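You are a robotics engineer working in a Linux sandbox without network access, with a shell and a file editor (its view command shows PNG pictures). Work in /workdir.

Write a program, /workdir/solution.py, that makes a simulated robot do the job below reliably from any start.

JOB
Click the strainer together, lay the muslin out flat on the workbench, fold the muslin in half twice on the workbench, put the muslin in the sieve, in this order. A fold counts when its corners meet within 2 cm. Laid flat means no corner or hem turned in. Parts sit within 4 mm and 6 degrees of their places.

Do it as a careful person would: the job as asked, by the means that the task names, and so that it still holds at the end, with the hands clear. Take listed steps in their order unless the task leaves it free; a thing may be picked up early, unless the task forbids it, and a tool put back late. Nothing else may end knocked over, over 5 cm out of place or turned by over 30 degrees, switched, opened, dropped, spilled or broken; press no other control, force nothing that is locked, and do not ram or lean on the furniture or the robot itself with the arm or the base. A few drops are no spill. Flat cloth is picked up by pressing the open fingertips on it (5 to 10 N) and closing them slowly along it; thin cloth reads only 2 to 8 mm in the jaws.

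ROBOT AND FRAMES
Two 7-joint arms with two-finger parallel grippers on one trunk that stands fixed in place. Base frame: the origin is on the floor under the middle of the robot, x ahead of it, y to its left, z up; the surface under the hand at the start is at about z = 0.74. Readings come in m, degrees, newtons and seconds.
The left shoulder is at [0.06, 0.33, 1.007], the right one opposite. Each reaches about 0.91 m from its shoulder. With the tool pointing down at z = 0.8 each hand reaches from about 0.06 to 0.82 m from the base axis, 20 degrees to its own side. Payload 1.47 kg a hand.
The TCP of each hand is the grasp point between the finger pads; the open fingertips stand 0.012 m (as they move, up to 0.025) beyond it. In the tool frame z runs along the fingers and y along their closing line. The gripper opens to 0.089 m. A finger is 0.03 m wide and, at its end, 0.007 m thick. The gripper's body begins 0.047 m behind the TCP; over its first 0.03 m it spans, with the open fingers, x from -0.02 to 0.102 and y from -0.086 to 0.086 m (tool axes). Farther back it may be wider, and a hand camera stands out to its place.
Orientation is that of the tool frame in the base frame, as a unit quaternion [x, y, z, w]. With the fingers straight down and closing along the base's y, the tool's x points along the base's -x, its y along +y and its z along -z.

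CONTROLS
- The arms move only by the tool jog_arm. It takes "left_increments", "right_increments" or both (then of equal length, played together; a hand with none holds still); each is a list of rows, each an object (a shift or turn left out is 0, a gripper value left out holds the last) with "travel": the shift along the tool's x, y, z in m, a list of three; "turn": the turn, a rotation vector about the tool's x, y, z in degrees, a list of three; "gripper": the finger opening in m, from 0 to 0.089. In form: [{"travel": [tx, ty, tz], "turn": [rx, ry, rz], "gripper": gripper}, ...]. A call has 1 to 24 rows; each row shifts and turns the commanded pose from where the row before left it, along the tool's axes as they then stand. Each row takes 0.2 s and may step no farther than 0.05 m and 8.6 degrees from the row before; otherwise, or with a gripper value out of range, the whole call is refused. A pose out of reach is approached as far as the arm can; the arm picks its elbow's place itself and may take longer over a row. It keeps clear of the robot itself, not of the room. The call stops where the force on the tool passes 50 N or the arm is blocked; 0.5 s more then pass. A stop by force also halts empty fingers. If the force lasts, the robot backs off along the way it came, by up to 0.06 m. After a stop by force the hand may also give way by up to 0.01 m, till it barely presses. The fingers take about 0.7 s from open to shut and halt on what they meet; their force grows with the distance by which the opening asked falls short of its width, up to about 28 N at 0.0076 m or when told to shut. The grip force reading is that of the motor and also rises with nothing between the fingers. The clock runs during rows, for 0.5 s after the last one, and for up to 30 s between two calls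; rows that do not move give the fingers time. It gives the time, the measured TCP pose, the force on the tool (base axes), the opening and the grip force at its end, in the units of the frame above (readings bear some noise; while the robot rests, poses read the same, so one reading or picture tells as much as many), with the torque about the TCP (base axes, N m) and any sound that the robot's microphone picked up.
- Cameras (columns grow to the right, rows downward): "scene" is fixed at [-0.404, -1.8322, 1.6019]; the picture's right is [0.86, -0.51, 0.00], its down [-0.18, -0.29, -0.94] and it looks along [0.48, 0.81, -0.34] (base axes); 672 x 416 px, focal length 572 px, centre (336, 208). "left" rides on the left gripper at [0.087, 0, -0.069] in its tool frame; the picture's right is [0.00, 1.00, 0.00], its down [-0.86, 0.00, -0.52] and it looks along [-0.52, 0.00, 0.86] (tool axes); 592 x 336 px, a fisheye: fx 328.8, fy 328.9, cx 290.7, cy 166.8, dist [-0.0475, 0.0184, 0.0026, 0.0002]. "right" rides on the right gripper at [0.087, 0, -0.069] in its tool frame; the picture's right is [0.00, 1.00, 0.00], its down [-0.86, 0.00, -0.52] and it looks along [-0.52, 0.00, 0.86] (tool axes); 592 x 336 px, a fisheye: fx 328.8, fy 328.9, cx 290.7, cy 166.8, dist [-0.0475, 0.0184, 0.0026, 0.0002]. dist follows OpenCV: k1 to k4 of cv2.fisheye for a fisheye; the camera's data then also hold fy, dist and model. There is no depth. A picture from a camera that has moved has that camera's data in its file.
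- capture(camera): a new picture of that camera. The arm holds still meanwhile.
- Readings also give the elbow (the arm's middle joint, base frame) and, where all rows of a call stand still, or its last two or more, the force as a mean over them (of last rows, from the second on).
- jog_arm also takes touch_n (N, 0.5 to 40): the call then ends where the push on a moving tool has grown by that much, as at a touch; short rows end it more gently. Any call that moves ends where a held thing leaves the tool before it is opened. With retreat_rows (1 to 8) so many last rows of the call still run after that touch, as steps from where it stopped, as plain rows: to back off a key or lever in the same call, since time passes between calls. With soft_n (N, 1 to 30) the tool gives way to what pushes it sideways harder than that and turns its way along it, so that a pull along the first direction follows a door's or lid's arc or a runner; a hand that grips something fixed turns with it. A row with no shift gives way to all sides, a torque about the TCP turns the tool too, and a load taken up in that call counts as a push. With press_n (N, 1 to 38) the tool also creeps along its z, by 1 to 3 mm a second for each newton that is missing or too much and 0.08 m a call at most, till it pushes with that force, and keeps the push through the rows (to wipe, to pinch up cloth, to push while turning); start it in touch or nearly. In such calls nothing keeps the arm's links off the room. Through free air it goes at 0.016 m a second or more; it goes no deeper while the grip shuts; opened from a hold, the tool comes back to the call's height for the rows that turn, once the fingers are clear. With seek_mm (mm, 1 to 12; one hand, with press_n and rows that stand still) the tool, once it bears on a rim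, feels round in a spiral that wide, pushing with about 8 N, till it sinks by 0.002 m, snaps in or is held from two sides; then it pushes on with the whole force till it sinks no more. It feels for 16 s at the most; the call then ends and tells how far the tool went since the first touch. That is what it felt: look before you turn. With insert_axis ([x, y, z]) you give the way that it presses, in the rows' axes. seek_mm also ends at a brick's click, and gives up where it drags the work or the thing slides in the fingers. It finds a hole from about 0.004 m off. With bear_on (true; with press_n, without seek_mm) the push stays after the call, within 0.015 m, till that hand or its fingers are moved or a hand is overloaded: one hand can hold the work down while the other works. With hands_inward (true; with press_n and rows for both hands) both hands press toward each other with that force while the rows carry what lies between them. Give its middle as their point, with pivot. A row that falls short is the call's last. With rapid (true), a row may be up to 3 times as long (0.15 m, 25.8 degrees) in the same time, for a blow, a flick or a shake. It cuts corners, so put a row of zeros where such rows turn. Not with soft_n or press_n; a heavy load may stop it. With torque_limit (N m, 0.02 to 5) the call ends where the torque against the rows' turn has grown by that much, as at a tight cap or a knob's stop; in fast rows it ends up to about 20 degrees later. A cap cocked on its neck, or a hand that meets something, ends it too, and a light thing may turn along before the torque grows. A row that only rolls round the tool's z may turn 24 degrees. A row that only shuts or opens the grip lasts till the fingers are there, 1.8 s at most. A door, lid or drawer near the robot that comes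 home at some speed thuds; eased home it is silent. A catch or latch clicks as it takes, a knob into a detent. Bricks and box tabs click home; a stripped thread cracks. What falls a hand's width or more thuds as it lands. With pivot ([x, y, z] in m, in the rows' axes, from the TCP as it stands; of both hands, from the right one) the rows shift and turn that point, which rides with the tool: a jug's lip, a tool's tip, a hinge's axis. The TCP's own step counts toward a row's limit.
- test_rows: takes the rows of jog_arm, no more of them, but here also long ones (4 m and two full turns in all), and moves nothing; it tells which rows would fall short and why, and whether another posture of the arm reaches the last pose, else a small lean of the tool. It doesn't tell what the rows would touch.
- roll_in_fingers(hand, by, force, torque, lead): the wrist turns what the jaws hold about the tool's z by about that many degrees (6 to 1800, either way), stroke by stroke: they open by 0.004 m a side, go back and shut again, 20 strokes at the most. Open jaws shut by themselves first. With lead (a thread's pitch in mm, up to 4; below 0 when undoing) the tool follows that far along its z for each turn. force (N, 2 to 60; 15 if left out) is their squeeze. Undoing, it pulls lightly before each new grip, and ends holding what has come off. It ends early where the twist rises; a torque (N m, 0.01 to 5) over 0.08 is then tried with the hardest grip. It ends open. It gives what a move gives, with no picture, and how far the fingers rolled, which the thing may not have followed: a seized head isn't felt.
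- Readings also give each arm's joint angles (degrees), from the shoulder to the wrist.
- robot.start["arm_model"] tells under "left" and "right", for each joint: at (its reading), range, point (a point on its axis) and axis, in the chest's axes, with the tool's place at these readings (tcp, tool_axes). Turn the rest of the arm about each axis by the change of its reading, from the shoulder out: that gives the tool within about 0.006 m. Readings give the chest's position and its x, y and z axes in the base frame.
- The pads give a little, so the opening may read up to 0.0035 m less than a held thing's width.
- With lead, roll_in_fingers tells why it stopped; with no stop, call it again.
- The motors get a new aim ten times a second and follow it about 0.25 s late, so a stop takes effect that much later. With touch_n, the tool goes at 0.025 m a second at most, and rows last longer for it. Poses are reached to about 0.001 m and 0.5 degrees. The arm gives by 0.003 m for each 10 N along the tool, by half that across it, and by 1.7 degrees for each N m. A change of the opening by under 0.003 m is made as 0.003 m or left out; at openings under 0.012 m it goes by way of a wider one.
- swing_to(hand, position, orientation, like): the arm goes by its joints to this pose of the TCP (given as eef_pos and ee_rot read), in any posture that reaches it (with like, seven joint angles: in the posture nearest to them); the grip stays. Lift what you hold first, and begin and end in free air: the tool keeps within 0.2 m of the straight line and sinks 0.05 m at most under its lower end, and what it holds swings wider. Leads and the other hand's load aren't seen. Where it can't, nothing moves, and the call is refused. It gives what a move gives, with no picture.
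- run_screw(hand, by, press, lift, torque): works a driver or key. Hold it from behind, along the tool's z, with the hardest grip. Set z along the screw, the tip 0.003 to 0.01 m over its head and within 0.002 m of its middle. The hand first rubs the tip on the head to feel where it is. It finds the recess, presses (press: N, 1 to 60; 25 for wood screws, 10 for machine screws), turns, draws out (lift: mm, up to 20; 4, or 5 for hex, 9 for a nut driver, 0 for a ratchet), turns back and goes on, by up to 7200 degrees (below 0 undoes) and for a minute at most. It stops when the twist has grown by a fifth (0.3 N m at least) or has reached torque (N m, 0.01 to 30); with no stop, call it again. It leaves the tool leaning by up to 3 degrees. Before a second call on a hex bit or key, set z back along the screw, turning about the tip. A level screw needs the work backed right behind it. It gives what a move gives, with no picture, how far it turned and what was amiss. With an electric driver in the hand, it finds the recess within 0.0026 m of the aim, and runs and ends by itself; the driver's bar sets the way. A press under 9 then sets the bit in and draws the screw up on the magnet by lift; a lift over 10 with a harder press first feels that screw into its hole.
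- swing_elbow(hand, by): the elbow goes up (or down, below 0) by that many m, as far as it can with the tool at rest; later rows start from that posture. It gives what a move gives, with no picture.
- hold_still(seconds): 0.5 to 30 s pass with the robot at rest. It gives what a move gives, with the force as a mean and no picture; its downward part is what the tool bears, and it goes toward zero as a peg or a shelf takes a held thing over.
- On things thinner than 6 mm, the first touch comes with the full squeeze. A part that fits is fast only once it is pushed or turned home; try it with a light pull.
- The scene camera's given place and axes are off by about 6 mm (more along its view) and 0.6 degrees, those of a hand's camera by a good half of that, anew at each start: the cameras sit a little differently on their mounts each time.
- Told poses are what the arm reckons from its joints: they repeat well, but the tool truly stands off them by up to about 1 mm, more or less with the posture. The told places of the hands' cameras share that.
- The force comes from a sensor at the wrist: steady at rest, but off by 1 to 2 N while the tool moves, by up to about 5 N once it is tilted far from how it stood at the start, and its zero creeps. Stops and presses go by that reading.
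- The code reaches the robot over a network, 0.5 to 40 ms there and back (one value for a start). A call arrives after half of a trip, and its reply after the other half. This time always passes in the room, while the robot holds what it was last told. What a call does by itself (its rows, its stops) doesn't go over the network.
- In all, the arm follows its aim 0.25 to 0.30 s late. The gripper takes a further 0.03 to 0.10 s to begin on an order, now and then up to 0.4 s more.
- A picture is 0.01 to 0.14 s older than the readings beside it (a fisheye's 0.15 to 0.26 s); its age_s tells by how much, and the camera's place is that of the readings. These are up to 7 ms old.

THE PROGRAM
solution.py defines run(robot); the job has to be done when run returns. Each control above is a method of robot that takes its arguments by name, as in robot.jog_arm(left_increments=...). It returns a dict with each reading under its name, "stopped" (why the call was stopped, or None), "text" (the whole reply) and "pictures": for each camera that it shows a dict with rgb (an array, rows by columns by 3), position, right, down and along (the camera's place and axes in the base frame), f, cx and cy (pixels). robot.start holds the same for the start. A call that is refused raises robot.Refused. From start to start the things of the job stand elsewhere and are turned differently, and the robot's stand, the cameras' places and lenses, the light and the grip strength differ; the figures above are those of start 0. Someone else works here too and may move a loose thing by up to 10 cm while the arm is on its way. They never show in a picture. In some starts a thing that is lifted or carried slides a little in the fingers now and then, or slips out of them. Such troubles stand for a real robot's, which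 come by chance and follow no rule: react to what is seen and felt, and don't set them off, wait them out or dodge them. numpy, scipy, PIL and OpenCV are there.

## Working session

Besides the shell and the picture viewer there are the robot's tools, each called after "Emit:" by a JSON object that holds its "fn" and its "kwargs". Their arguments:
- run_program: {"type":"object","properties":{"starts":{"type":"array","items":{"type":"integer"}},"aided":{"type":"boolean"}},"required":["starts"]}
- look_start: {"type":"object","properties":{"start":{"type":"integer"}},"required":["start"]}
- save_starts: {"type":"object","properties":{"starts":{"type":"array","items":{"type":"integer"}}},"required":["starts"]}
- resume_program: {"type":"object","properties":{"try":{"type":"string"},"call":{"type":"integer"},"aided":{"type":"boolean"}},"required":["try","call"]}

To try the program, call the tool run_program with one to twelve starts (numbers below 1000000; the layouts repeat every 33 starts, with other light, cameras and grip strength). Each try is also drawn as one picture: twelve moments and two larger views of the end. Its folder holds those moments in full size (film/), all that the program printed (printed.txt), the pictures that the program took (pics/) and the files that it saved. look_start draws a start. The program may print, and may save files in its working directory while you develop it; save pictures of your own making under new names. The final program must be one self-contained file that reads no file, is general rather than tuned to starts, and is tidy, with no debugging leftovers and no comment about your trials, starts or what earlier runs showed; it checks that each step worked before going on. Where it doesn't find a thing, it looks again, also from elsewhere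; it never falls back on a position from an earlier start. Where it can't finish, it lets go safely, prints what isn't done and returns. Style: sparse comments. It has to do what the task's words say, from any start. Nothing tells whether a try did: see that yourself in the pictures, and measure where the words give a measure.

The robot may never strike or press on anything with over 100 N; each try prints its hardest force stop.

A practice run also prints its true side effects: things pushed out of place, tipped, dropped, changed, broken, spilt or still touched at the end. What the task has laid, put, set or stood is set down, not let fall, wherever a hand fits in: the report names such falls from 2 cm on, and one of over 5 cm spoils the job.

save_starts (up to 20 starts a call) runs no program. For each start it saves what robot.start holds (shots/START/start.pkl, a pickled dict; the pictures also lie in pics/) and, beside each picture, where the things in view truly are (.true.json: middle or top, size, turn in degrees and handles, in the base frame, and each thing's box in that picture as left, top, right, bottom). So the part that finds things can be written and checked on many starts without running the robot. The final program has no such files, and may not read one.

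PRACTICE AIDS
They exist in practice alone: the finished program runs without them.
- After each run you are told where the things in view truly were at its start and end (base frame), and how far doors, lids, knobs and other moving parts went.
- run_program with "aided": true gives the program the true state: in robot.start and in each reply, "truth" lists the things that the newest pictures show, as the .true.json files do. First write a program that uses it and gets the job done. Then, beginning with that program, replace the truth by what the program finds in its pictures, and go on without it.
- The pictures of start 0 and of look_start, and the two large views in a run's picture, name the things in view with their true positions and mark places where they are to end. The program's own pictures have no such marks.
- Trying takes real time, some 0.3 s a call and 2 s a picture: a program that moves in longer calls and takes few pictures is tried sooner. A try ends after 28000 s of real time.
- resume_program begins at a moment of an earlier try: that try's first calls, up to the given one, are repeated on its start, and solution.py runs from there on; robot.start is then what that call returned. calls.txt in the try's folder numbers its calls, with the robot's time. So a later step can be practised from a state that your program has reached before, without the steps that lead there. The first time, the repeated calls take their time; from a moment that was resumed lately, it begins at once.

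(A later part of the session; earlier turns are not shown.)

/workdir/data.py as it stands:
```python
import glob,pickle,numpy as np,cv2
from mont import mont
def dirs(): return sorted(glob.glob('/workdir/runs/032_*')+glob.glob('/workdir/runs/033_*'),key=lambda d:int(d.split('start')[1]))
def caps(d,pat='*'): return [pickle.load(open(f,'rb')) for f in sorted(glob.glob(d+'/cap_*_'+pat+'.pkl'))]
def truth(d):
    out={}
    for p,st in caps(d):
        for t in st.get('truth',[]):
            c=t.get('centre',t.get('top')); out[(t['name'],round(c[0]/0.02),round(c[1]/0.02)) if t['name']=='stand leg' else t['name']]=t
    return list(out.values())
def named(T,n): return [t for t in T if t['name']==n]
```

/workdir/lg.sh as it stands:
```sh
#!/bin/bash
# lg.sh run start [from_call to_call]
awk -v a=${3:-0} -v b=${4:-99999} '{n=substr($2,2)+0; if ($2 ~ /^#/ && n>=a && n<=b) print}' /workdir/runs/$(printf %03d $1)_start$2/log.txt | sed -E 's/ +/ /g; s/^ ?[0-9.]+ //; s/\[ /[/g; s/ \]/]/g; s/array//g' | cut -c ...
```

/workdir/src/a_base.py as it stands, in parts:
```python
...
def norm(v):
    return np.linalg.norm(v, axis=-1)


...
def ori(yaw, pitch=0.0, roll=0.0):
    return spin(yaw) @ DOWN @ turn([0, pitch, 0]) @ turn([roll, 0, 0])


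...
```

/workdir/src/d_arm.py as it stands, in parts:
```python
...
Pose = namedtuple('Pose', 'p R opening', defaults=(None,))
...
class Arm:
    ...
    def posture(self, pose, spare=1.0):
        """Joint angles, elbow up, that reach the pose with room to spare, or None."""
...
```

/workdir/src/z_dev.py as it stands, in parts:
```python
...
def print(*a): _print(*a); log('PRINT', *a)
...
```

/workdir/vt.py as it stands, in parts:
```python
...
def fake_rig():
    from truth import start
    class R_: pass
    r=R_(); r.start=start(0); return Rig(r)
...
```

Emit:
{"fn": "run_program", "kwargs": {"starts": [20,29,18,9,2,26], "aided": true}}

```text
start 20: the program ran to its end; ended at 921 s after 637 calls; force stops 0; side effects: none; picture: runs/038_start20/film.png
truly, at the start (base frame, m): catch basin middle [0.528, -0.315, 0.758], turned -92.0 degrees; mesh tray middle [0.685, 0.409, 0.769], turned -74.0 degrees; drain plug middle [0.537, 0.164, 0.753], turned -61.0 degrees; stand leg middle [0.523, 0.433, 0.79], turned -82.0 degrees; stand leg middle [0.616, 0.232, 0.79], turned -37.0 degrees; stand leg middle [0.405, 0.278, 0.751], turned -91.0 degrees; stand leg middle [0.414, 0.329, 0.781], turned 92.0 degrees; muslin middle [0.761, -0.337, 0.76], its own corners [[0.853, -0.275, 0.741], [0.817, -0.387, 0.741], [0.765, -0.486, 0.759], [0.64, -0.275, 0.759]], 33% lying open; workbench top [0.78, 0.25, 0.74], turned -90.0 degrees; sieve top [0.685, 0.409, 0.764], turned -74.0 degrees
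truly, at the end (base frame, m): catch basin middle [0.519, -0.013, 0.758], turned -90.0 degrees; mesh tray middle [0.59, 0.105, 0.816], turned -88.0 degrees; drain plug middle [0.519, -0.013, 0.763], turned 139.0 degrees; stand leg middle [0.437, 0.069, 0.787], turned -128.0 degrees; stand leg middle [0.437, -0.095, 0.787], turned -81.0 degrees; stand leg middle [0.601, 0.069, 0.787], turned 177.0 degrees; stand leg middle [0.601, -0.095, 0.787], turned 62.0 degrees; muslin middle [0.761, -0.337, 0.759], its own corners [[0.853, -0.275, 0.741], [0.817, -0.387, 0.741], [0.765, -0.486, 0.759], [0.628, -0.275, 0.742]], 34% lying open; workbench top [0.78, 0.25, 0.74], turned -90.0 degrees; sieve top [0.59, 0.102, 0.811], turned -88.0 degrees; strainer leaflet middle [0.972, 0.075, 0.873], turned -100.0 degrees; strainer board middle [0.628, 0.322, 0.751], turned -88.0 degrees
trying again: the tray is not on the legs
trying again: stopped in row 10 (left hand): the held thing left the tool; the commanded pose is now the measured one
trying again: the tray is not on the legs
trying again: the tray has moved
trying again: the tray has moved
EXC Failed('the tray has moved')

start 29: the program ran to its end; ended at 486 s after 300 calls; force stops 0; side effects: none; picture: runs/038_start29/film.png
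truly, at the start (base frame, m): catch basin middle [0.38, -0.236, 0.758], turned -92.0 degrees; mesh tray middle [0.536, 0.461, 0.769], turned 104.0 degrees; drain plug middle [0.281, 0.359, 0.756], turned -101.0 degrees; stand leg middle [0.597, 0.32, 0.79], turned 98.0 degrees; stand leg middle [0.27, 0.268, 0.751], turned 99.0 degrees; stand leg middle [0.357, 0.303, 0.79], turned 36.0 degrees; stand leg middle [0.352, 0.366, 0.79], turned 85.0 degrees; muslin middle [0.612, -0.287, 0.759], its own corners [[0.702, -0.224, 0.741], [0.667, -0.337, 0.741], [0.617, -0.439, 0.751], [0.491, -0.205, 0.756]], 34% lying open; workbench top [0.63, 0.3, 0.74], turned -90.0 degrees; sieve top [0.536, 0.461, 0.764], turned 104.0 degrees; strainer board middle [0.48, 0.379, 0.751], turned -78.0 degrees; strainer leaflet middle [0.83, 0.132, 0.873], turned -92.0 degrees
truly, at the end (base frame, m): catch basin middle [0.368, 0.026, 0.758], turned -90.0 degrees; mesh tray middle [0.368, 0.025, 0.84], turned 0.0 degrees; stand leg middle [0.286, -0.056, 0.787], turned -24.0 degrees; stand leg middle [0.45, -0.056, 0.787], turned 40.0 degrees; muslin middle [0.611, -0.286, 0.759], its own corners [[0.702, -0.224, 0.741], [0.667, -0.337, 0.741], [0.617, -0.439, 0.751], [0.483, -0.195, 0.741]], 36% lying open; workbench top [0.63, 0.3, 0.74], turned -90.0 degrees; sieve top [0.368, 0.025, 0.835], turned -90.0 degrees; strainer board middle [0.48, 0.379, 0.751], turned -78.0 degrees
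trying again: the leg is not in the fingers

start 18: the program ran to its end; ended at 387 s after 235 calls; force stops 0; side effects: none; picture: runs/038_start18/film.png
truly, at the start (base frame, m): catch basin middle [0.517, -0.324, 0.758], turned -87.0 degrees; mesh tray middle [0.683, 0.333, 0.773], turned -84.0 degrees; drain plug middle [0.46, 0.353, 0.766], turned -125.0 degrees; stand leg middle [0.4, 0.287, 0.751], turned 95.0 degrees; stand leg middle [0.533, 0.351, 0.79], turned -51.0 degrees; stand leg middle [0.518, 0.294, 0.79], turned 28.0 degrees; stand leg middle [0.588, 0.066, 0.781], turned -146.0 degrees; muslin middle [0.761, -0.338, 0.759], its own corners [[0.853, -0.275, 0.741], [0.817, -0.387, 0.741], [0.768, -0.489, 0.752], [0.63, -0.271, 0.742]], 35% lying open; workbench top [0.78, 0.25, 0.74], turned -90.0 degrees; sieve top [0.683, 0.333, 0.767], turned -84.0 degrees; strainer board middle [0.623, 0.327, 0.751], turned -84.0 degrees
truly, at the end (base frame, m): catch basin middle [0.525, 0.027, 0.758], turned -91.0 degrees; mesh tray middle [0.525, 0.026, 0.84], turned -91.0 degrees; drain plug middle [0.525, 0.027, 0.763], turned -170.0 degrees; stand leg middle [0.444, 0.11, 0.787], turned -82.0 degrees; stand leg middle [0.606, -0.056, 0.787], turned -2.0 degrees; stand leg middle [0.442, -0.054, 0.787], turned -176.0 degrees; muslin middle [0.761, -0.337, 0.759], its own corners [[0.853, -0.275, 0.741], [0.817, -0.387, 0.741], [0.768, -0.489, 0.752], [0.63, -0.271, 0.742]], 35% lying open; workbench top [0.78, 0.25, 0.74], turned -90.0 degrees; sieve top [0.525, 0.026, 0.835], turned -91.0 degrees; strainer board middle [0.623, 0.327, 0.751], turned -84.0 degrees

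start 9: the program ran to its end; ended at 348 s after 212 calls; force stops 0; side effects: none; picture: runs/038_start9/film.png
truly, at the start (base frame, m): catch basin middle [0.369, -0.296, 0.758], turned -91.0 degrees; mesh tray middle [0.507, 0.458, 0.769], turned -100.0 degrees; drain plug middle [0.298, 0.296, 0.766], turned -138.0 degrees; stand leg middle [0.399, 0.246, 0.79], turned 129.0 degrees; stand leg middle [0.388, 0.289, 0.79], turned 115.0 degrees; stand leg middle [0.324, 0.494, 0.781], turned -28.0 degrees; stand leg middle [0.471, 0.292, 0.79], turned -114.0 degrees; muslin middle [0.611, -0.287, 0.76], its own corners [[0.703, -0.225, 0.741], [0.667, -0.337, 0.741], [0.614, -0.439, 0.756], [0.481, -0.223, 0.746]], 34% lying open; workbench top [0.63, 0.3, 0.74], turned -90.0 degrees; sieve top [0.507, 0.458, 0.764], turned -100.0 degrees; strainer board middle [0.455, 0.355, 0.751], turned -90.0 degrees
truly, at the end (base frame, m): catch basin middle [0.37, 0.024, 0.758], turned -91.0 degrees; mesh tray middle [0.37, 0.024, 0.84], turned 179.0 degrees; stand leg middle [0.286, -0.056, 0.787], turned 83.0 degrees; stand leg middle [0.45, -0.06, 0.787], turned 84.0 degrees; muslin middle [0.611, -0.287, 0.759], its own corners [[0.703, -0.225, 0.741], [0.667, -0.337, 0.741], [0.613, -0.439, 0.757], [0.478, -0.223, 0.741]], 35% lying open; workbench top [0.63, 0.3, 0.74], turned -90.0 degrees; sieve top [0.37, 0.024, 0.835], turned -91.0 degrees; strainer board middle [0.455, 0.355, 0.751], turned -90.0 degrees

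start 2: the program ran to its end; ended at 496 s after 309 calls; force stops 0; side effects: none; picture: runs/038_start2/film.png
truly, at the start (base frame, m): catch basin middle [0.52, -0.145, 0.758], turned -83.0 degrees; mesh tray middle [0.713, 0.388, 0.769], turned 89.0 degrees; drain plug middle [0.631, 0.539, 0.766], turned -17.0 degrees; stand leg middle [0.542, 0.548, 0.79], turned -2.0 degrees; stand leg middle [0.571, 0.46, 0.79], turned 176.0 degrees; stand leg middle [0.398, 0.591, 0.751], turned -90.0 degrees; stand leg middle [0.411, 0.384, 0.781], turned 101.0 degrees; muslin middle [0.761, -0.187, 0.76], its own corners [[0.853, -0.125, 0.741], [0.817, -0.237, 0.741], [0.764, -0.337, 0.76], [0.629, -0.12, 0.741]], 34% lying open; workbench top [0.78, 0.4, 0.74], turned -90.0 degrees; sieve top [0.713, 0.388, 0.764], turned 89.0 degrees; strainer board middle [0.629, 0.447, 0.751], turned -89.0 degrees
truly, at the end (base frame, m): catch basin middle [0.519, 0.029, 0.758], turned -90.0 degrees; mesh tray middle [0.711, 0.386, 0.769], turned 88.0 degrees; drain plug middle [0.567, 0.288, 0.753], turned 137.0 degrees; stand leg middle [0.437, 0.111, 0.787], turned -16.0 degrees; stand leg middle [0.602, -0.053, 0.787], turned 132.0 degrees; stand leg middle [0.618, 0.325, 0.771], turned -178.0 degrees; stand leg middle [0.438, -0.053, 0.787], turned 40.0 degrees; muslin middle [0.642, -0.145, 0.757], its own corners [[0.796, -0.083, 0.757], [0.774, -0.238, 0.741], [0.484, -0.247, 0.741], [0.572, -0.07, 0.781]], 42% lying open; workbench top [0.78, 0.4, 0.74], turned -90.0 degrees; sieve top [0.711, 0.386, 0.764], turned 88.0 degrees; strainer board middle [0.629, 0.447, 0.751], turned -89.0 degrees; strainer leaflet middle [0.981, 0.237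, 0.873], turned -79.0 degrees
trying again: stopped in row 8 (left hand): the held thing left the tool; the commanded pose is now the measured one
trying again: the leg did not go in
trying again: the left hand fell short
trying again: the left hand fell short
trying again: the left hand fell short
trying again: the left hand fell short
trying again: the left hand fell short
EXC Short('the left hand fell short')

start 26: the program ran to its end; ended at 378 s after 218 calls; force stops 0; side effects: none; picture: runs/038_start26/film.png
truly, at the start (base frame, m): catch basin middle [0.478, -0.178, 0.758], turned -86.0 degrees; mesh tray middle [0.662, 0.482, 0.773], turned 173.0 degrees; drain plug middle [0.363, 0.382, 0.757], turned -67.0 degrees; stand leg middle [0.365, 0.544, 0.781], turned 167.0 degrees; stand leg middle [0.41, 0.462, 0.79], turned 56.0 degrees; stand leg middle [0.503, 0.322, 0.79], turned -69.0 degrees; stand leg middle [0.495, 0.415, 0.79], turned 134.0 degrees; muslin middle [0.711, -0.238, 0.761], its own corners [[0.803, -0.175, 0.741], [0.767, -0.287, 0.741], [0.715, -0.389, 0.755], [0.588, -0.166, 0.754]], 33% lying open; workbench top [0.73, 0.35, 0.74], turned -90.0 degrees; sieve top [0.662, 0.482, 0.767], turned 173.0 degrees; strainer board middle [0.586, 0.439, 0.751], turned -81.0 degrees
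truly, at the end (base frame, m): catch basin middle [0.467, 0.025, 0.758], turned -91.0 degrees; mesh tray middle [0.466, 0.024, 0.84], turned 89.0 degrees; stand leg middle [0.384, -0.055, 0.787], turned -111.0 degrees; stand leg middle [0.548, -0.058, 0.787], turned 87.0 degrees; muslin middle [0.71, -0.236, 0.759], its own corners [[0.803, -0.175, 0.741], [0.767, -0.287, 0.741], [0.715, -0.389, 0.755], [0.583, -0.142, 0.741]], 37% lying open; workbench top [0.73, 0.35, 0.74], turned -90.0 degrees; sieve top [0.466, 0.024, 0.835], turned -91.0 degrees; strainer board middle [0.586, 0.439, 0.751], turned -81.0 degrees
```

```bash
cd /workdir && n=$(W=150 ./lg.sh 38 20 | grep "tray stop" | head -1 | sed 's/#\([0-9]*\).*/\1/'); W=170 ./lg.sh 38 20 $((n-18)) $((n+12)) | grep -v carry | cut -c1-140; echo; W=150 ./lg.sh 38 20 $((n+13)) 700 | grep -E "CHECK (tray|basin)|PRINT|tray stop" | grep -v "in hand" | cut -c1-110 | head -30
```

```text
#198 CHECK tray [0.684 0.409 0.766] err [-0.8 -0.3 -3.3] tilt 4/3 yaw 0.1 m 0.96
#198 CHECK basin [0.521 -0.011 0.758] err [0. 0.4 0.] tilt 0/0 yaw -0.6 m 0.92
#199 . l [0.7141 0.305 0.8675] [-39 86 102 71 -88 99 49] F [0.0, -0.3, 0.3] g 0.0889 0.0 
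#201 before pick [-1.2972 2.6028 0.] 0.8939393939393939
#202 . l [0.7139 0.3047 0.8674] [-39 86 102 71 -88 99 49] F [0.2, -0.2, -0.1] g 0.0297 0.1 
#203 . l [0.7144 0.3046 0.7967] [-41 92 97 74 -91 93 49] F [0.1, -0.4, -0.3] g 0.0297 0.0 {'touch_n': 6}
#204 . l [0.7144 0.3045 0.7968] [-40 92 97 74 -91 93 49] F [0.1, -0.6, -0.2] g 0.0048 22.5 
#204 picked 0.0048
#205 . l [0.6127 0.0828 0.8914] [-26 84 103 85 -84 101 68] F [0.3, 0.0, -2.4] g 0.0053 22.7 
#206 . l [0.5212 -0.1196 0.8935] [4 80 98 70 -83 101 75] F [0.2, -0.2, -2.1] g 0.0053 22.9 
#208 CHECK basin [0.516 -0.006 0.758] err [-5. 5. 0.] tilt 0/0 yaw 3.1 m 0.38 watched at hover
#208 CHECK tray [0.522 -0.01 0.869] err [0.1 1.3 -0.9] tilt 0/1 yaw 0.5 m 0.00 in hand
#212 CHECK tray [0.521 -0.008 0.867] err [-0.8 2.6 -3.3] tilt 2/1 yaw 0.4 m 0.81 seen in hand
#213 . l [0.5229 -0.1182 0.8829] [5 80 97 69 -83 101 78] F [0.5, -0.2, -2.2] g 0.0053 22.8 
#214 . l [0.5234 -0.1184 0.8731] [5 82 97 70 -85 101 78] F [0.6, 0.4, -1.3] g 0.0048 23.2 {'touch_n': 5}
#214 tray stop [0.1294 -0.7421 9.6329]
#215 . l [0.5229 -0.118 0.8729] [5 81 97 69 -84 101 78] F [0.2, 0.0, -0.1] g 0.0299 0.0 
#216 . l [0.5229 -0.1171 0.9478] [9 75 100 61 -81 107 76] F [0.6, -0.1, -0.6] g 0.0299 0.1 
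#217 . l [0.5153 -0.0064 1.0563] [-10 67 110 74 -71 114 120] F [0.3, -0.2, -0.1] g 0.0889 0.0 
#220 . l [0.516 -0.0059 1.0559] [-7 74 118 74 -80 121 -48] F [0.3, -0.2, 0.0] g 0.0889 0.0 
#224 CHECK tray [0.517 -0.009 0.851] err [-0.1 -0. -1.3] tilt 1/1 yaw 0.1 m 0.98
#224 CHECK basin [0.571 0.108 0.758] err [50.1 119. 0.] tilt 0/0 yaw 3.0 m 0.46
#225 . l [0.6263 -0.0037 0.9461] [-2 79 106 58 -90 110 -29] F [0.1, -0.4, -0.2] g 0.0889 0.0 

#233 CHECK basin [0.521 -0.011 0.758] err [0.1 -0.1 0.] tilt 0/0 yaw -0.5 m 0.76 watched at hover
#236 CHECK basin [0.588 0.089 0.758] err [66.6 99.9 0.] tilt 0/0 yaw -0.3 m 0.51 watched at hover
#239 CHECK basin [0.521 -0.011 0.758] err [0.1 0.2 0.] tilt 0/0 yaw -0.5 m 0.82 watched at hover
#242 CHECK basin [0.516 -0.006 0.758] err [-4.5 5. 0.] tilt 0/0 yaw 2.9 m 0.36 watched at hover
#248 tray stop [0.9325 0.0135 10.1599]
#258 CHECK tray [0.518 -0.008 0.85] err [-0.1 1. -1.9] tilt 0/0 yaw 0.1 m 0.99
#258 CHECK basin [0.572 0.108 0.758] err [51.1 118.8 0.] tilt 0/0 yaw 3.3 m 0.45
#267 CHECK basin [0.521 -0.011 0.758] err [-0.1 0.2 0.] tilt 0/0 yaw -0.5 m 0.77 watched at hover
#270 CHECK basin [0.587 0.09 0.758] err [66.4 101.3 0.] tilt 0/0 yaw -0.9 m 0.46 watched at hover
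#273 CHECK basin [0.521 -0.011 0.758] err [-0. 0. 0.] tilt 0/0 yaw -0.6 m 0.80 watched at hover
#276 CHECK basin [0.516 -0.006 0.758] err [-4.7 5. 0.] tilt 0/0 yaw 2.8 m 0.36 watched at hover
#282 tray stop [-0.4411 -0.5933 10.1295]
#284 PRINT trying again: the tray is not on the legs
#322 CHECK tray [0.516 -0.007 0.851] err [0.2 0.2 -1.3] tilt 0/0 yaw -0.2 m 0.98
#322 CHECK basin [0.57 0.109 0.758] err [48.9 119.8 0.] tilt 0/0 yaw 2.9 m 0.45
#331 CHECK basin [0.521 -0.011 0.758] err [-0. 0.1 0.] tilt 0/0 yaw -0.6 m 0.74 watched at hover
#334 CHECK basin [0.516 -0.006 0.758] err [-4.7 5. 0.] tilt 0/0 yaw 3.0 m 0.36 watched at hover
#337 CHECK basin [0.516 -0.006 0.758] err [-4.7 5.2 0.] tilt 0/0 yaw 2.8 m 0.37 watched at hover
#343 tray stop [0.1159 -0.8394 10.0983]
#353 CHECK tray [0.517 -0.009 0.85] err [-0.3 0.4 -1.9] tilt 1/1 yaw -0.0 m 0.98
#353 CHECK basin [0.571 0.108 0.758] err [49.7 119.1 0.] tilt 0/0 yaw 3.2 m 0.46
#362 CHECK basin [0.521 -0.011 0.758] err [-0. 0.2 0.] tilt 0/0 yaw -0.5 m 0.74 watched at hover
#365 CHECK basin [0.516 -0.006 0.758] err [-4.7 5. 0.] tilt 0/0 yaw 2.9 m 0.36 watched at hover
#368 CHECK basin [0.522 -0.012 0.758] err [0.9 -0.6 0.] tilt 0/0 yaw -1.1 m 0.41 watched at hover
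#371 CHECK basin [0.516 -0.006 0.758] err [-5. 5.3 0.] tilt 0/0 yaw 3.1 m 0.35 watched at hover
#377 tray stop [-0.0256 0.0205 10.1814]
#387 CHECK tray [0.516 -0.007 0.851] err [0.4 0.6 -1.3] tilt 0/0 yaw 0.1 m 0.99
#387 CHECK basin [0.57 0.109 0.758] err [48.7 120.1 0.] tilt 0/0 yaw 3.4 m 0.45
#394 PRINT trying again: stopped in row 10 (left hand): the held thing left the tool; the commanded pose is no
#434 CHECK tray [0.563 0.026 0.821] err [0.5 0.5 -1.8] tilt 22/22 yaw -3.3 m 0.98
```

```bash
cd /workdir && n=$(W=150 ./lg.sh 38 2 | grep "did not go" | head -1 | sed 's/#\([0-9]*\).*/\1/'); W=230 ./lg.sh 38 2 $((n-22)) $((n)) | cut -c1-200; n=$(W=150 ./lg.sh 38 2 | grep "fell short" | head -1 | sed 's/#\([0-9]*\).*/\1/'); W=230 ./lg.sh 38 2 $((n-8)) $((n+7)) | cut -c1-200
```

```text
#179 . l [0.5461 0.3052 0.8438] [13 13 -10 123 3 44 -16] F [-0.4, 0.5, -0.7] g 0.0216 27.8 
#180 . l [0.4387 0.1122 0.8415] [26 5 4 134 0 41 -15] F [-0.5, 0.6, -0.5] g 0.0216 27.6 
#182 CHECK basin [0.517 0.004 0.758] err [1.2 -0.7 0.] tilt 0/0 yaw -0.4 m 0.88 watched at hover
#182 CHECK leg [0.439 0.112 0.824] err [0.8 -0.7 15.5] tilt 0/0 m 0.00 in hand
#182 carry [[440, 112, 849], [425, 75, 849]]
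#183 . l [0.4248 0.0744 0.8416] [29 6 6 132 -1 42 -3] F [-0.2, 0.1, -0.5] g 0.0216 28.1 
#185 CHECK basin [0.518 -0.023 0.758] err [1.5 0.4 0.] tilt 0/0 yaw -0.7 m 0.86 watched at hover
#185 CHECK leg [0.425 0.075 0.824] err [0.8 -0.3 15.5] tilt 0/0 m 0.00 in hand
#185 carry [[425, 75, 849], [418, 36, 849]]
#186 . l [0.4174 0.037 0.8408] [32 9 7 129 -2 42 10] F [-0.2, 0.1, -0.3] g 0.0216 27.9 
#188 CHECK basin [0.524 -0.049 0.758] err [2.1 -0.1 0.] tilt 0/0 yaw -0.6 m 0.82 watched at hover
#188 CHECK leg [0.417 0.037 0.823] err [1.5 -1. 15.7] tilt 0/0 m 0.00 in hand
#188 carry [[418, 36, 849], [419, -1, 849]]
#189 . l [0.4195 -0.0013 0.8408] [35 14 8 122 -3 44 20] F [-0.1, 0.1, -0.2] g 0.0216 27.9 
#191 CHECK basin [0.534 -0.075 0.758] err [1.7 -0.1 0.] tilt 0/0 yaw -0.2 m 0.76 watched at hover
#191 CHECK leg [0.419 -0.001 0.823] err [1.4 -0.8 15.5] tilt 0/0 m 0.00 in hand
#192 . l [0.4231 -0.0396 0.833] [38 19 8 116 -4 45 30] F [-0.3, 0.1, -0.5] g 0.0216 27.7 
#193 . l [0.4239 -0.0392 0.8294] [38 20 8 116 -4 44 30] F [-0.1, 0.4, 0.3] g 0.0216 27.5 {'touch_n': 4}
#193 first stop [0.317 -0.396 24.2]
#194 . l [0.4246 -0.0397 0.8291] [38 20 8 116 -4 44 30] F [-2.1, 2.2, 8.5] g 0.0216 27.7 {'press_n': 9}
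#194 seek from [1.017 -0.896 23.9]
#195 . l [0.422 -0.0396 0.8152] [39 20 7 118 -6 41 31] F [-0.7, 0.1, 0.6] g 0.0216 27.7 {'press_n': 18, 'seek_mm': 6}
#195 !! ['the left tool went since the first touch: [-0.0026, -0.0001, -0.014]', 'stopped in row 6 (left hand): it sank and bears again, or is held from two sides; the commanded pose is now the measur
#195 pressed [-1.583 -0.796 10.] False
#196 . l [0.4241 -0.0383 0.8405] [38 18 8 116 -3 46 29] F [-0.2, 0.1, -0.6] g 0.0216 28.1 
#196 carry [[424, -39, 840], [495, -33, 818], [557, -21, 818], [602, 4, 850], [627, 43, 849], [633, 97, 814], [624, 162, 814]]
#197 . l [0.6319 0.0639 0.827] [25 39 0 84 0 56 26] F [-0.2, 0.0, 0.0] g 0.0216 27.9 
#198 . l [0.6124 0.214 0.8151] [15 28 -3 105 2 46 21] F [0.2, -1.1, 4.6] g 0.0216 28.1 
#199 . l [0.6127 0.215 0.8151] [15 28 -3 105 2 46 21] F [-0.5, 0.4, 0.9] g 0.0216 27.7 {'touch_n': 3}
#200 . l [0.612 0.2143 0.8149] [15 28 -4 105 2 47 22] F [-0.4, 0.0, -0.4] g 0.0376 0.1 
#201 . l [0.6119 0.2144 0.8897] [15 22 -4 101 2 57 22] F [-0.2, 0.0, -0.9] g 0.0376 0.0 
#201 PRINT trying again: the leg did not go in
#290 refit [0.3983 0.5913 0.751] 90 1.71 free [0.3981 0.5914 0.7525] 90 1.72
#290 CHECK leg [0.398 0.591 0.751] err [0.3 0.3 -0.] tilt 90/90 m 1.71
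#290 plan leg 4 [(([0.3835, 0.5914, 0.7708]), 45, 180, 0), (([0.587 , 0.098 , 0.8018]), 45, 45, 8)]
#291 . l [0.3831 0.5928 0.8417] [35 -44 -103 158 -50 -2 -28] F [-0.4, 0.0, -0.8] g 0.0888 0.0 
#293 before pick [0.0568 0.4547 0.] 0.89937106918239
#294 . l [0.383 0.5927 0.8416] [35 -43 -103 158 -50 -2 -28] F [-0.5, 0.0, -0.8] g 0.0376 0.1 
#295 . l [0.3833 0.5911 0.7706] [60 -42 -130 156 -46 -20 -37] F [-0.4, 0.1, -0.7] g 0.0376 0.0 {'touch_n': 6}
#296 . l [0.3833 0.5911 0.7707] [60 -42 -130 156 -46 -20 -37] F [-0.3, 0.1, -0.7] g 0.0216 27.7 
#296 picked 0.0216
#296 carry [[384, 591, 792], [469, 575, 808], [543, 555, 797], [596, 525, 849], [624, 485, 853], [630, 436, 858], [618, 380, 862], [600, 322, 865], [584, 263, 868], [575, 209, 873], [576, 158, 894], [
#297 . l [0.6061 0.517 0.8512] [137 -21 -157 137 -1 -18 -63] F [-0.4, -0.2, -1.0] g 0.0216 27.9 
#298 . l [0.5913 0.2927 0.8675] [175 -29 -145 119 92 -48 -176] F [-0.5, 0.0, -0.9] g 0.0216 27.8 
#298 !! ['left hand out of reach, approached as far as the arm can: row 18 (row 18: joint 1, 7 at its end (1 is at the shoulder); short by 0.015 m and 4.0 degre']
#298 PRINT trying again: the left hand fell short
#299 . l [0.5916 0.2932 0.8192] [165 -42 -134 121 78 -58 -168] F [-0.7, 0.1, 1.0] g 0.0216 28.2 {'touch_n': 3}
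#300 . l [0.5913 0.2931 0.8188] [165 -42 -134 121 78 -58 -168] F [-0.5, -0.2, -0.5] g 0.0355 0.0 
#301 . l [0.5905 0.2921 0.8805] [162 -32 -130 120 87 -55 -175] F [-0.4, -0.1, -0.8] g 0.0355 0.0 
#301 !! ['left hand out of reach, approached as far as the arm can: row 4 (row 4: joint 7 at its end (1 is at the shoulder); short by 0.018 m and 1.0 degrees)']
#301 PRINT trying again: the left hand fell short
#302 . l [0.5905 0.2921 0.8805] [162 -33 -130 120 87 -56 -175] F [-0.3, -0.3, -0.7] g 0.0496 0.1 
#303 . l [0.5903 0.292 0.8835] [168 -29 -136 120 90 -52 -175] F [-0.4, -0.2, -0.3] g 0.0496 0.0 
#303 !! ['left hand out of reach, approached as far as the arm can: row 1 (row 1: joint 7 at its end (1 is at the shoulder); short by 0.017 m and 0.0 degrees)']
#303 PRINT trying again: the left hand fell short
#304 . l [0.5901 0.292 0.8836] [168 -29 -136 120 90 -51 -175] F [-0.3, 0.0, -0.6] g 0.0637 0.1 
#305 . l [0.5896 0.2924 0.8959] [160 -31 -126 120 88 -56 -176] F [-0.4, 0.0, -0.7] g 0.0637 0.0 
#305 !! ['left hand out of reach, approached as far as the arm can: row 1 (row 1: joint 7 at its end (1 is at the shoulder); short by 0.008 m and 1.0 degrees)']
#305 PRINT trying again: the left hand fell short
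```

View /workdir/runs/038_start2/film.png

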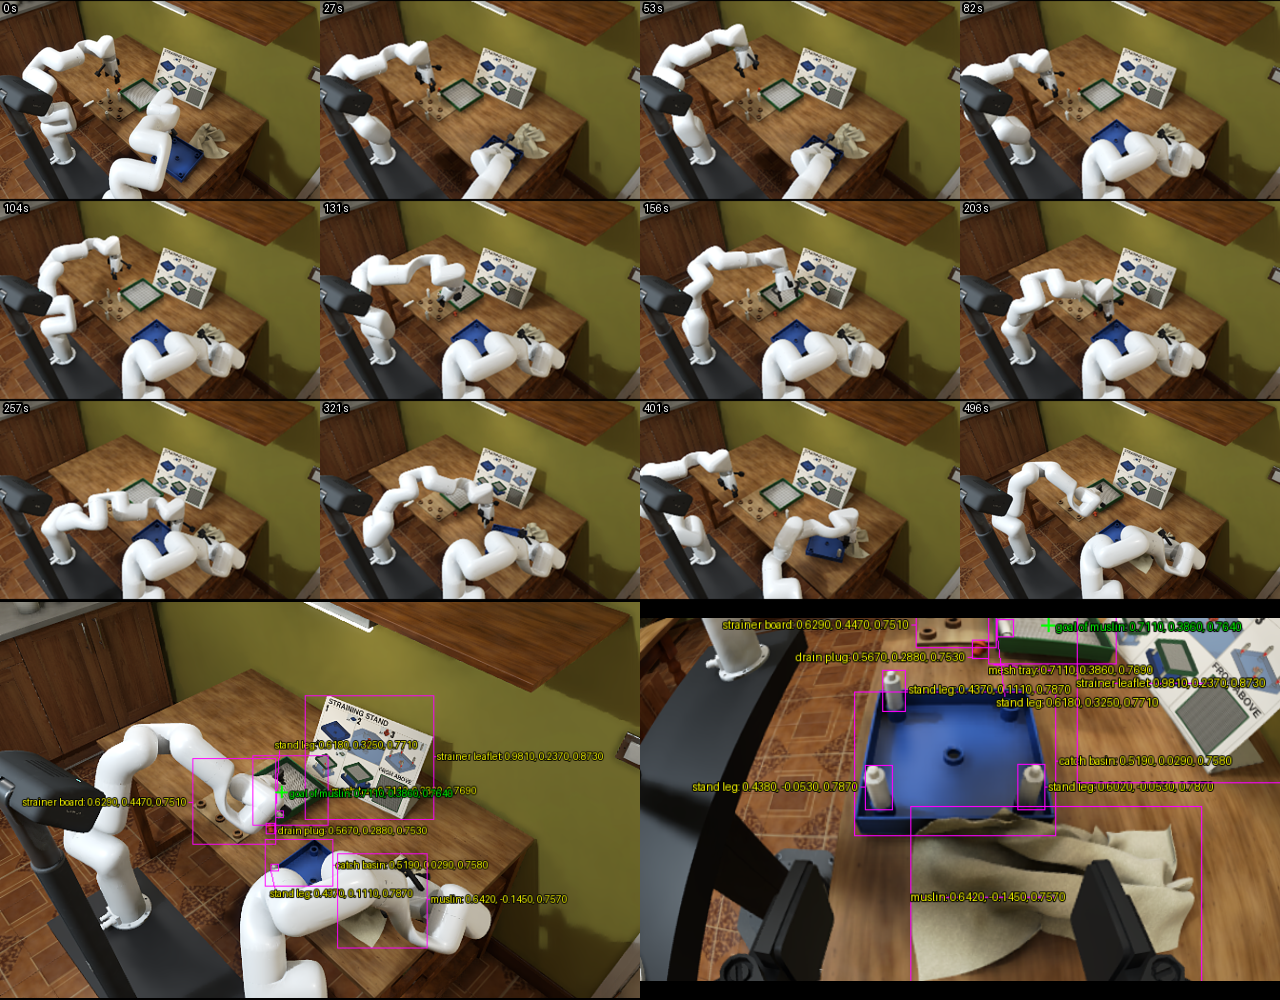

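```bash
cd /workdir && grep -H "in hand" runs/03[5-8]_*/log.txt | python3 -c "
import sys,re,numpy as np
n=0
for l in sys.stdin:
    e=np.array(re.search(r'err \[(.*?)\]',l)[1].split(),float); t=re.search(r'tilt (\d+)/(\d+)',l); n+=1
    if (np.linalg.norm(e)>4 or abs(int(t[1])-int(t[2]))>3) and 'seen' not in l: print(l.split('/')[1],re.search(r'#\d+ CHECK \w+',l)[0],e,t[0])
print(n)
" | awk '!s[$1 $4]++ || NF==1'; W=200 ./lg.sh 38 29 | grep -B8 "not in the fingers" | cut -c1-150; python3 - <<'E'
from vt import *
a=fake_rig().left
for p,R in (([0.3835,0.5914,0.7708],ori(180,45)),([0.3835,0.5914,0.85],ori(180,45)),([0.3891,0.2861,0.7714],ori(4,24)),([0.3891,0.2861,0.7714],ori(4,-24)),([0.587 , 0.098 , 0.8018],ori(45,45))):
    q=a.posture(Pose(np.array(p),R)); print(None if q is None else q.round())
E
```

```text
035_start18 #76 CHECK plug [-0.7 -3.  -0.7] tilt 0/31
035_start18 #281 CHECK leg [-0.5  0.9  2.2] tilt 0/7
035_start20 #211 CHECK leg [0.2 0.9 3.4] tilt 0/7
036_start18 #344 CHECK tray [-0.9  1.   5.5] tilt 0/1
036_start5 #81 CHECK plug [0.3 0.6 4.3] tilt 0/0
038_start2 #182 CHECK leg [ 0.8 -0.7 15.5] tilt 0/0
038_start20 #184 CHECK plug [-3.   2.3  5.5] tilt 0/4
243
#189 CHECK leg [0.317 0.566 0.751] err [-0.5 0.5 0.] tilt 90/90 m 1.72
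#189 plan leg 4 [(([0.3222, 0.5738, 0.7709]), 18, -120, 0), (([0.463 , 0.1241, 0.7966]), 72, 45, 30)]
#190 . l [0.3223 0.5731 0.841] [-66 4 21 134 4 61 13] F [-0.8, 0.0, 0.2] g 0.0887 0.0 
#192 before pick [0.1293 -0.1721 0.] 0.7973856209150327
#193 . l [0.3225 0.5731 0.8412] [-66 3 21 134 4 60 13] F [-0.3, 0.1, 0.1] g 0.0376 0.1 
#194 . l [0.3219 0.5736 0.7712] [-69 14 23 136 -1 49 15] F [-0.4, 0.2, 0.1] g 0.0376 0.0 {'touch_n': 6}
#195 . l [0.3219 0.5737 0.7712] [-69 14 23 136 -1 49 15] F [-0.1, -0.2, 0.1] g 0.0 23.1 
#195 picked 0.0
#195 PRINT trying again: the leg is not in the fingers
[ -49.   10.    0.  149.  109.   34. -152.]
[ -48.   -6.    0.  153.   91.   32. -130.]
None
[  -8.    1.    5.  155. -125.    1.  -54.]
[   9.   53.    0.   70.   35.   87. -137.]
```

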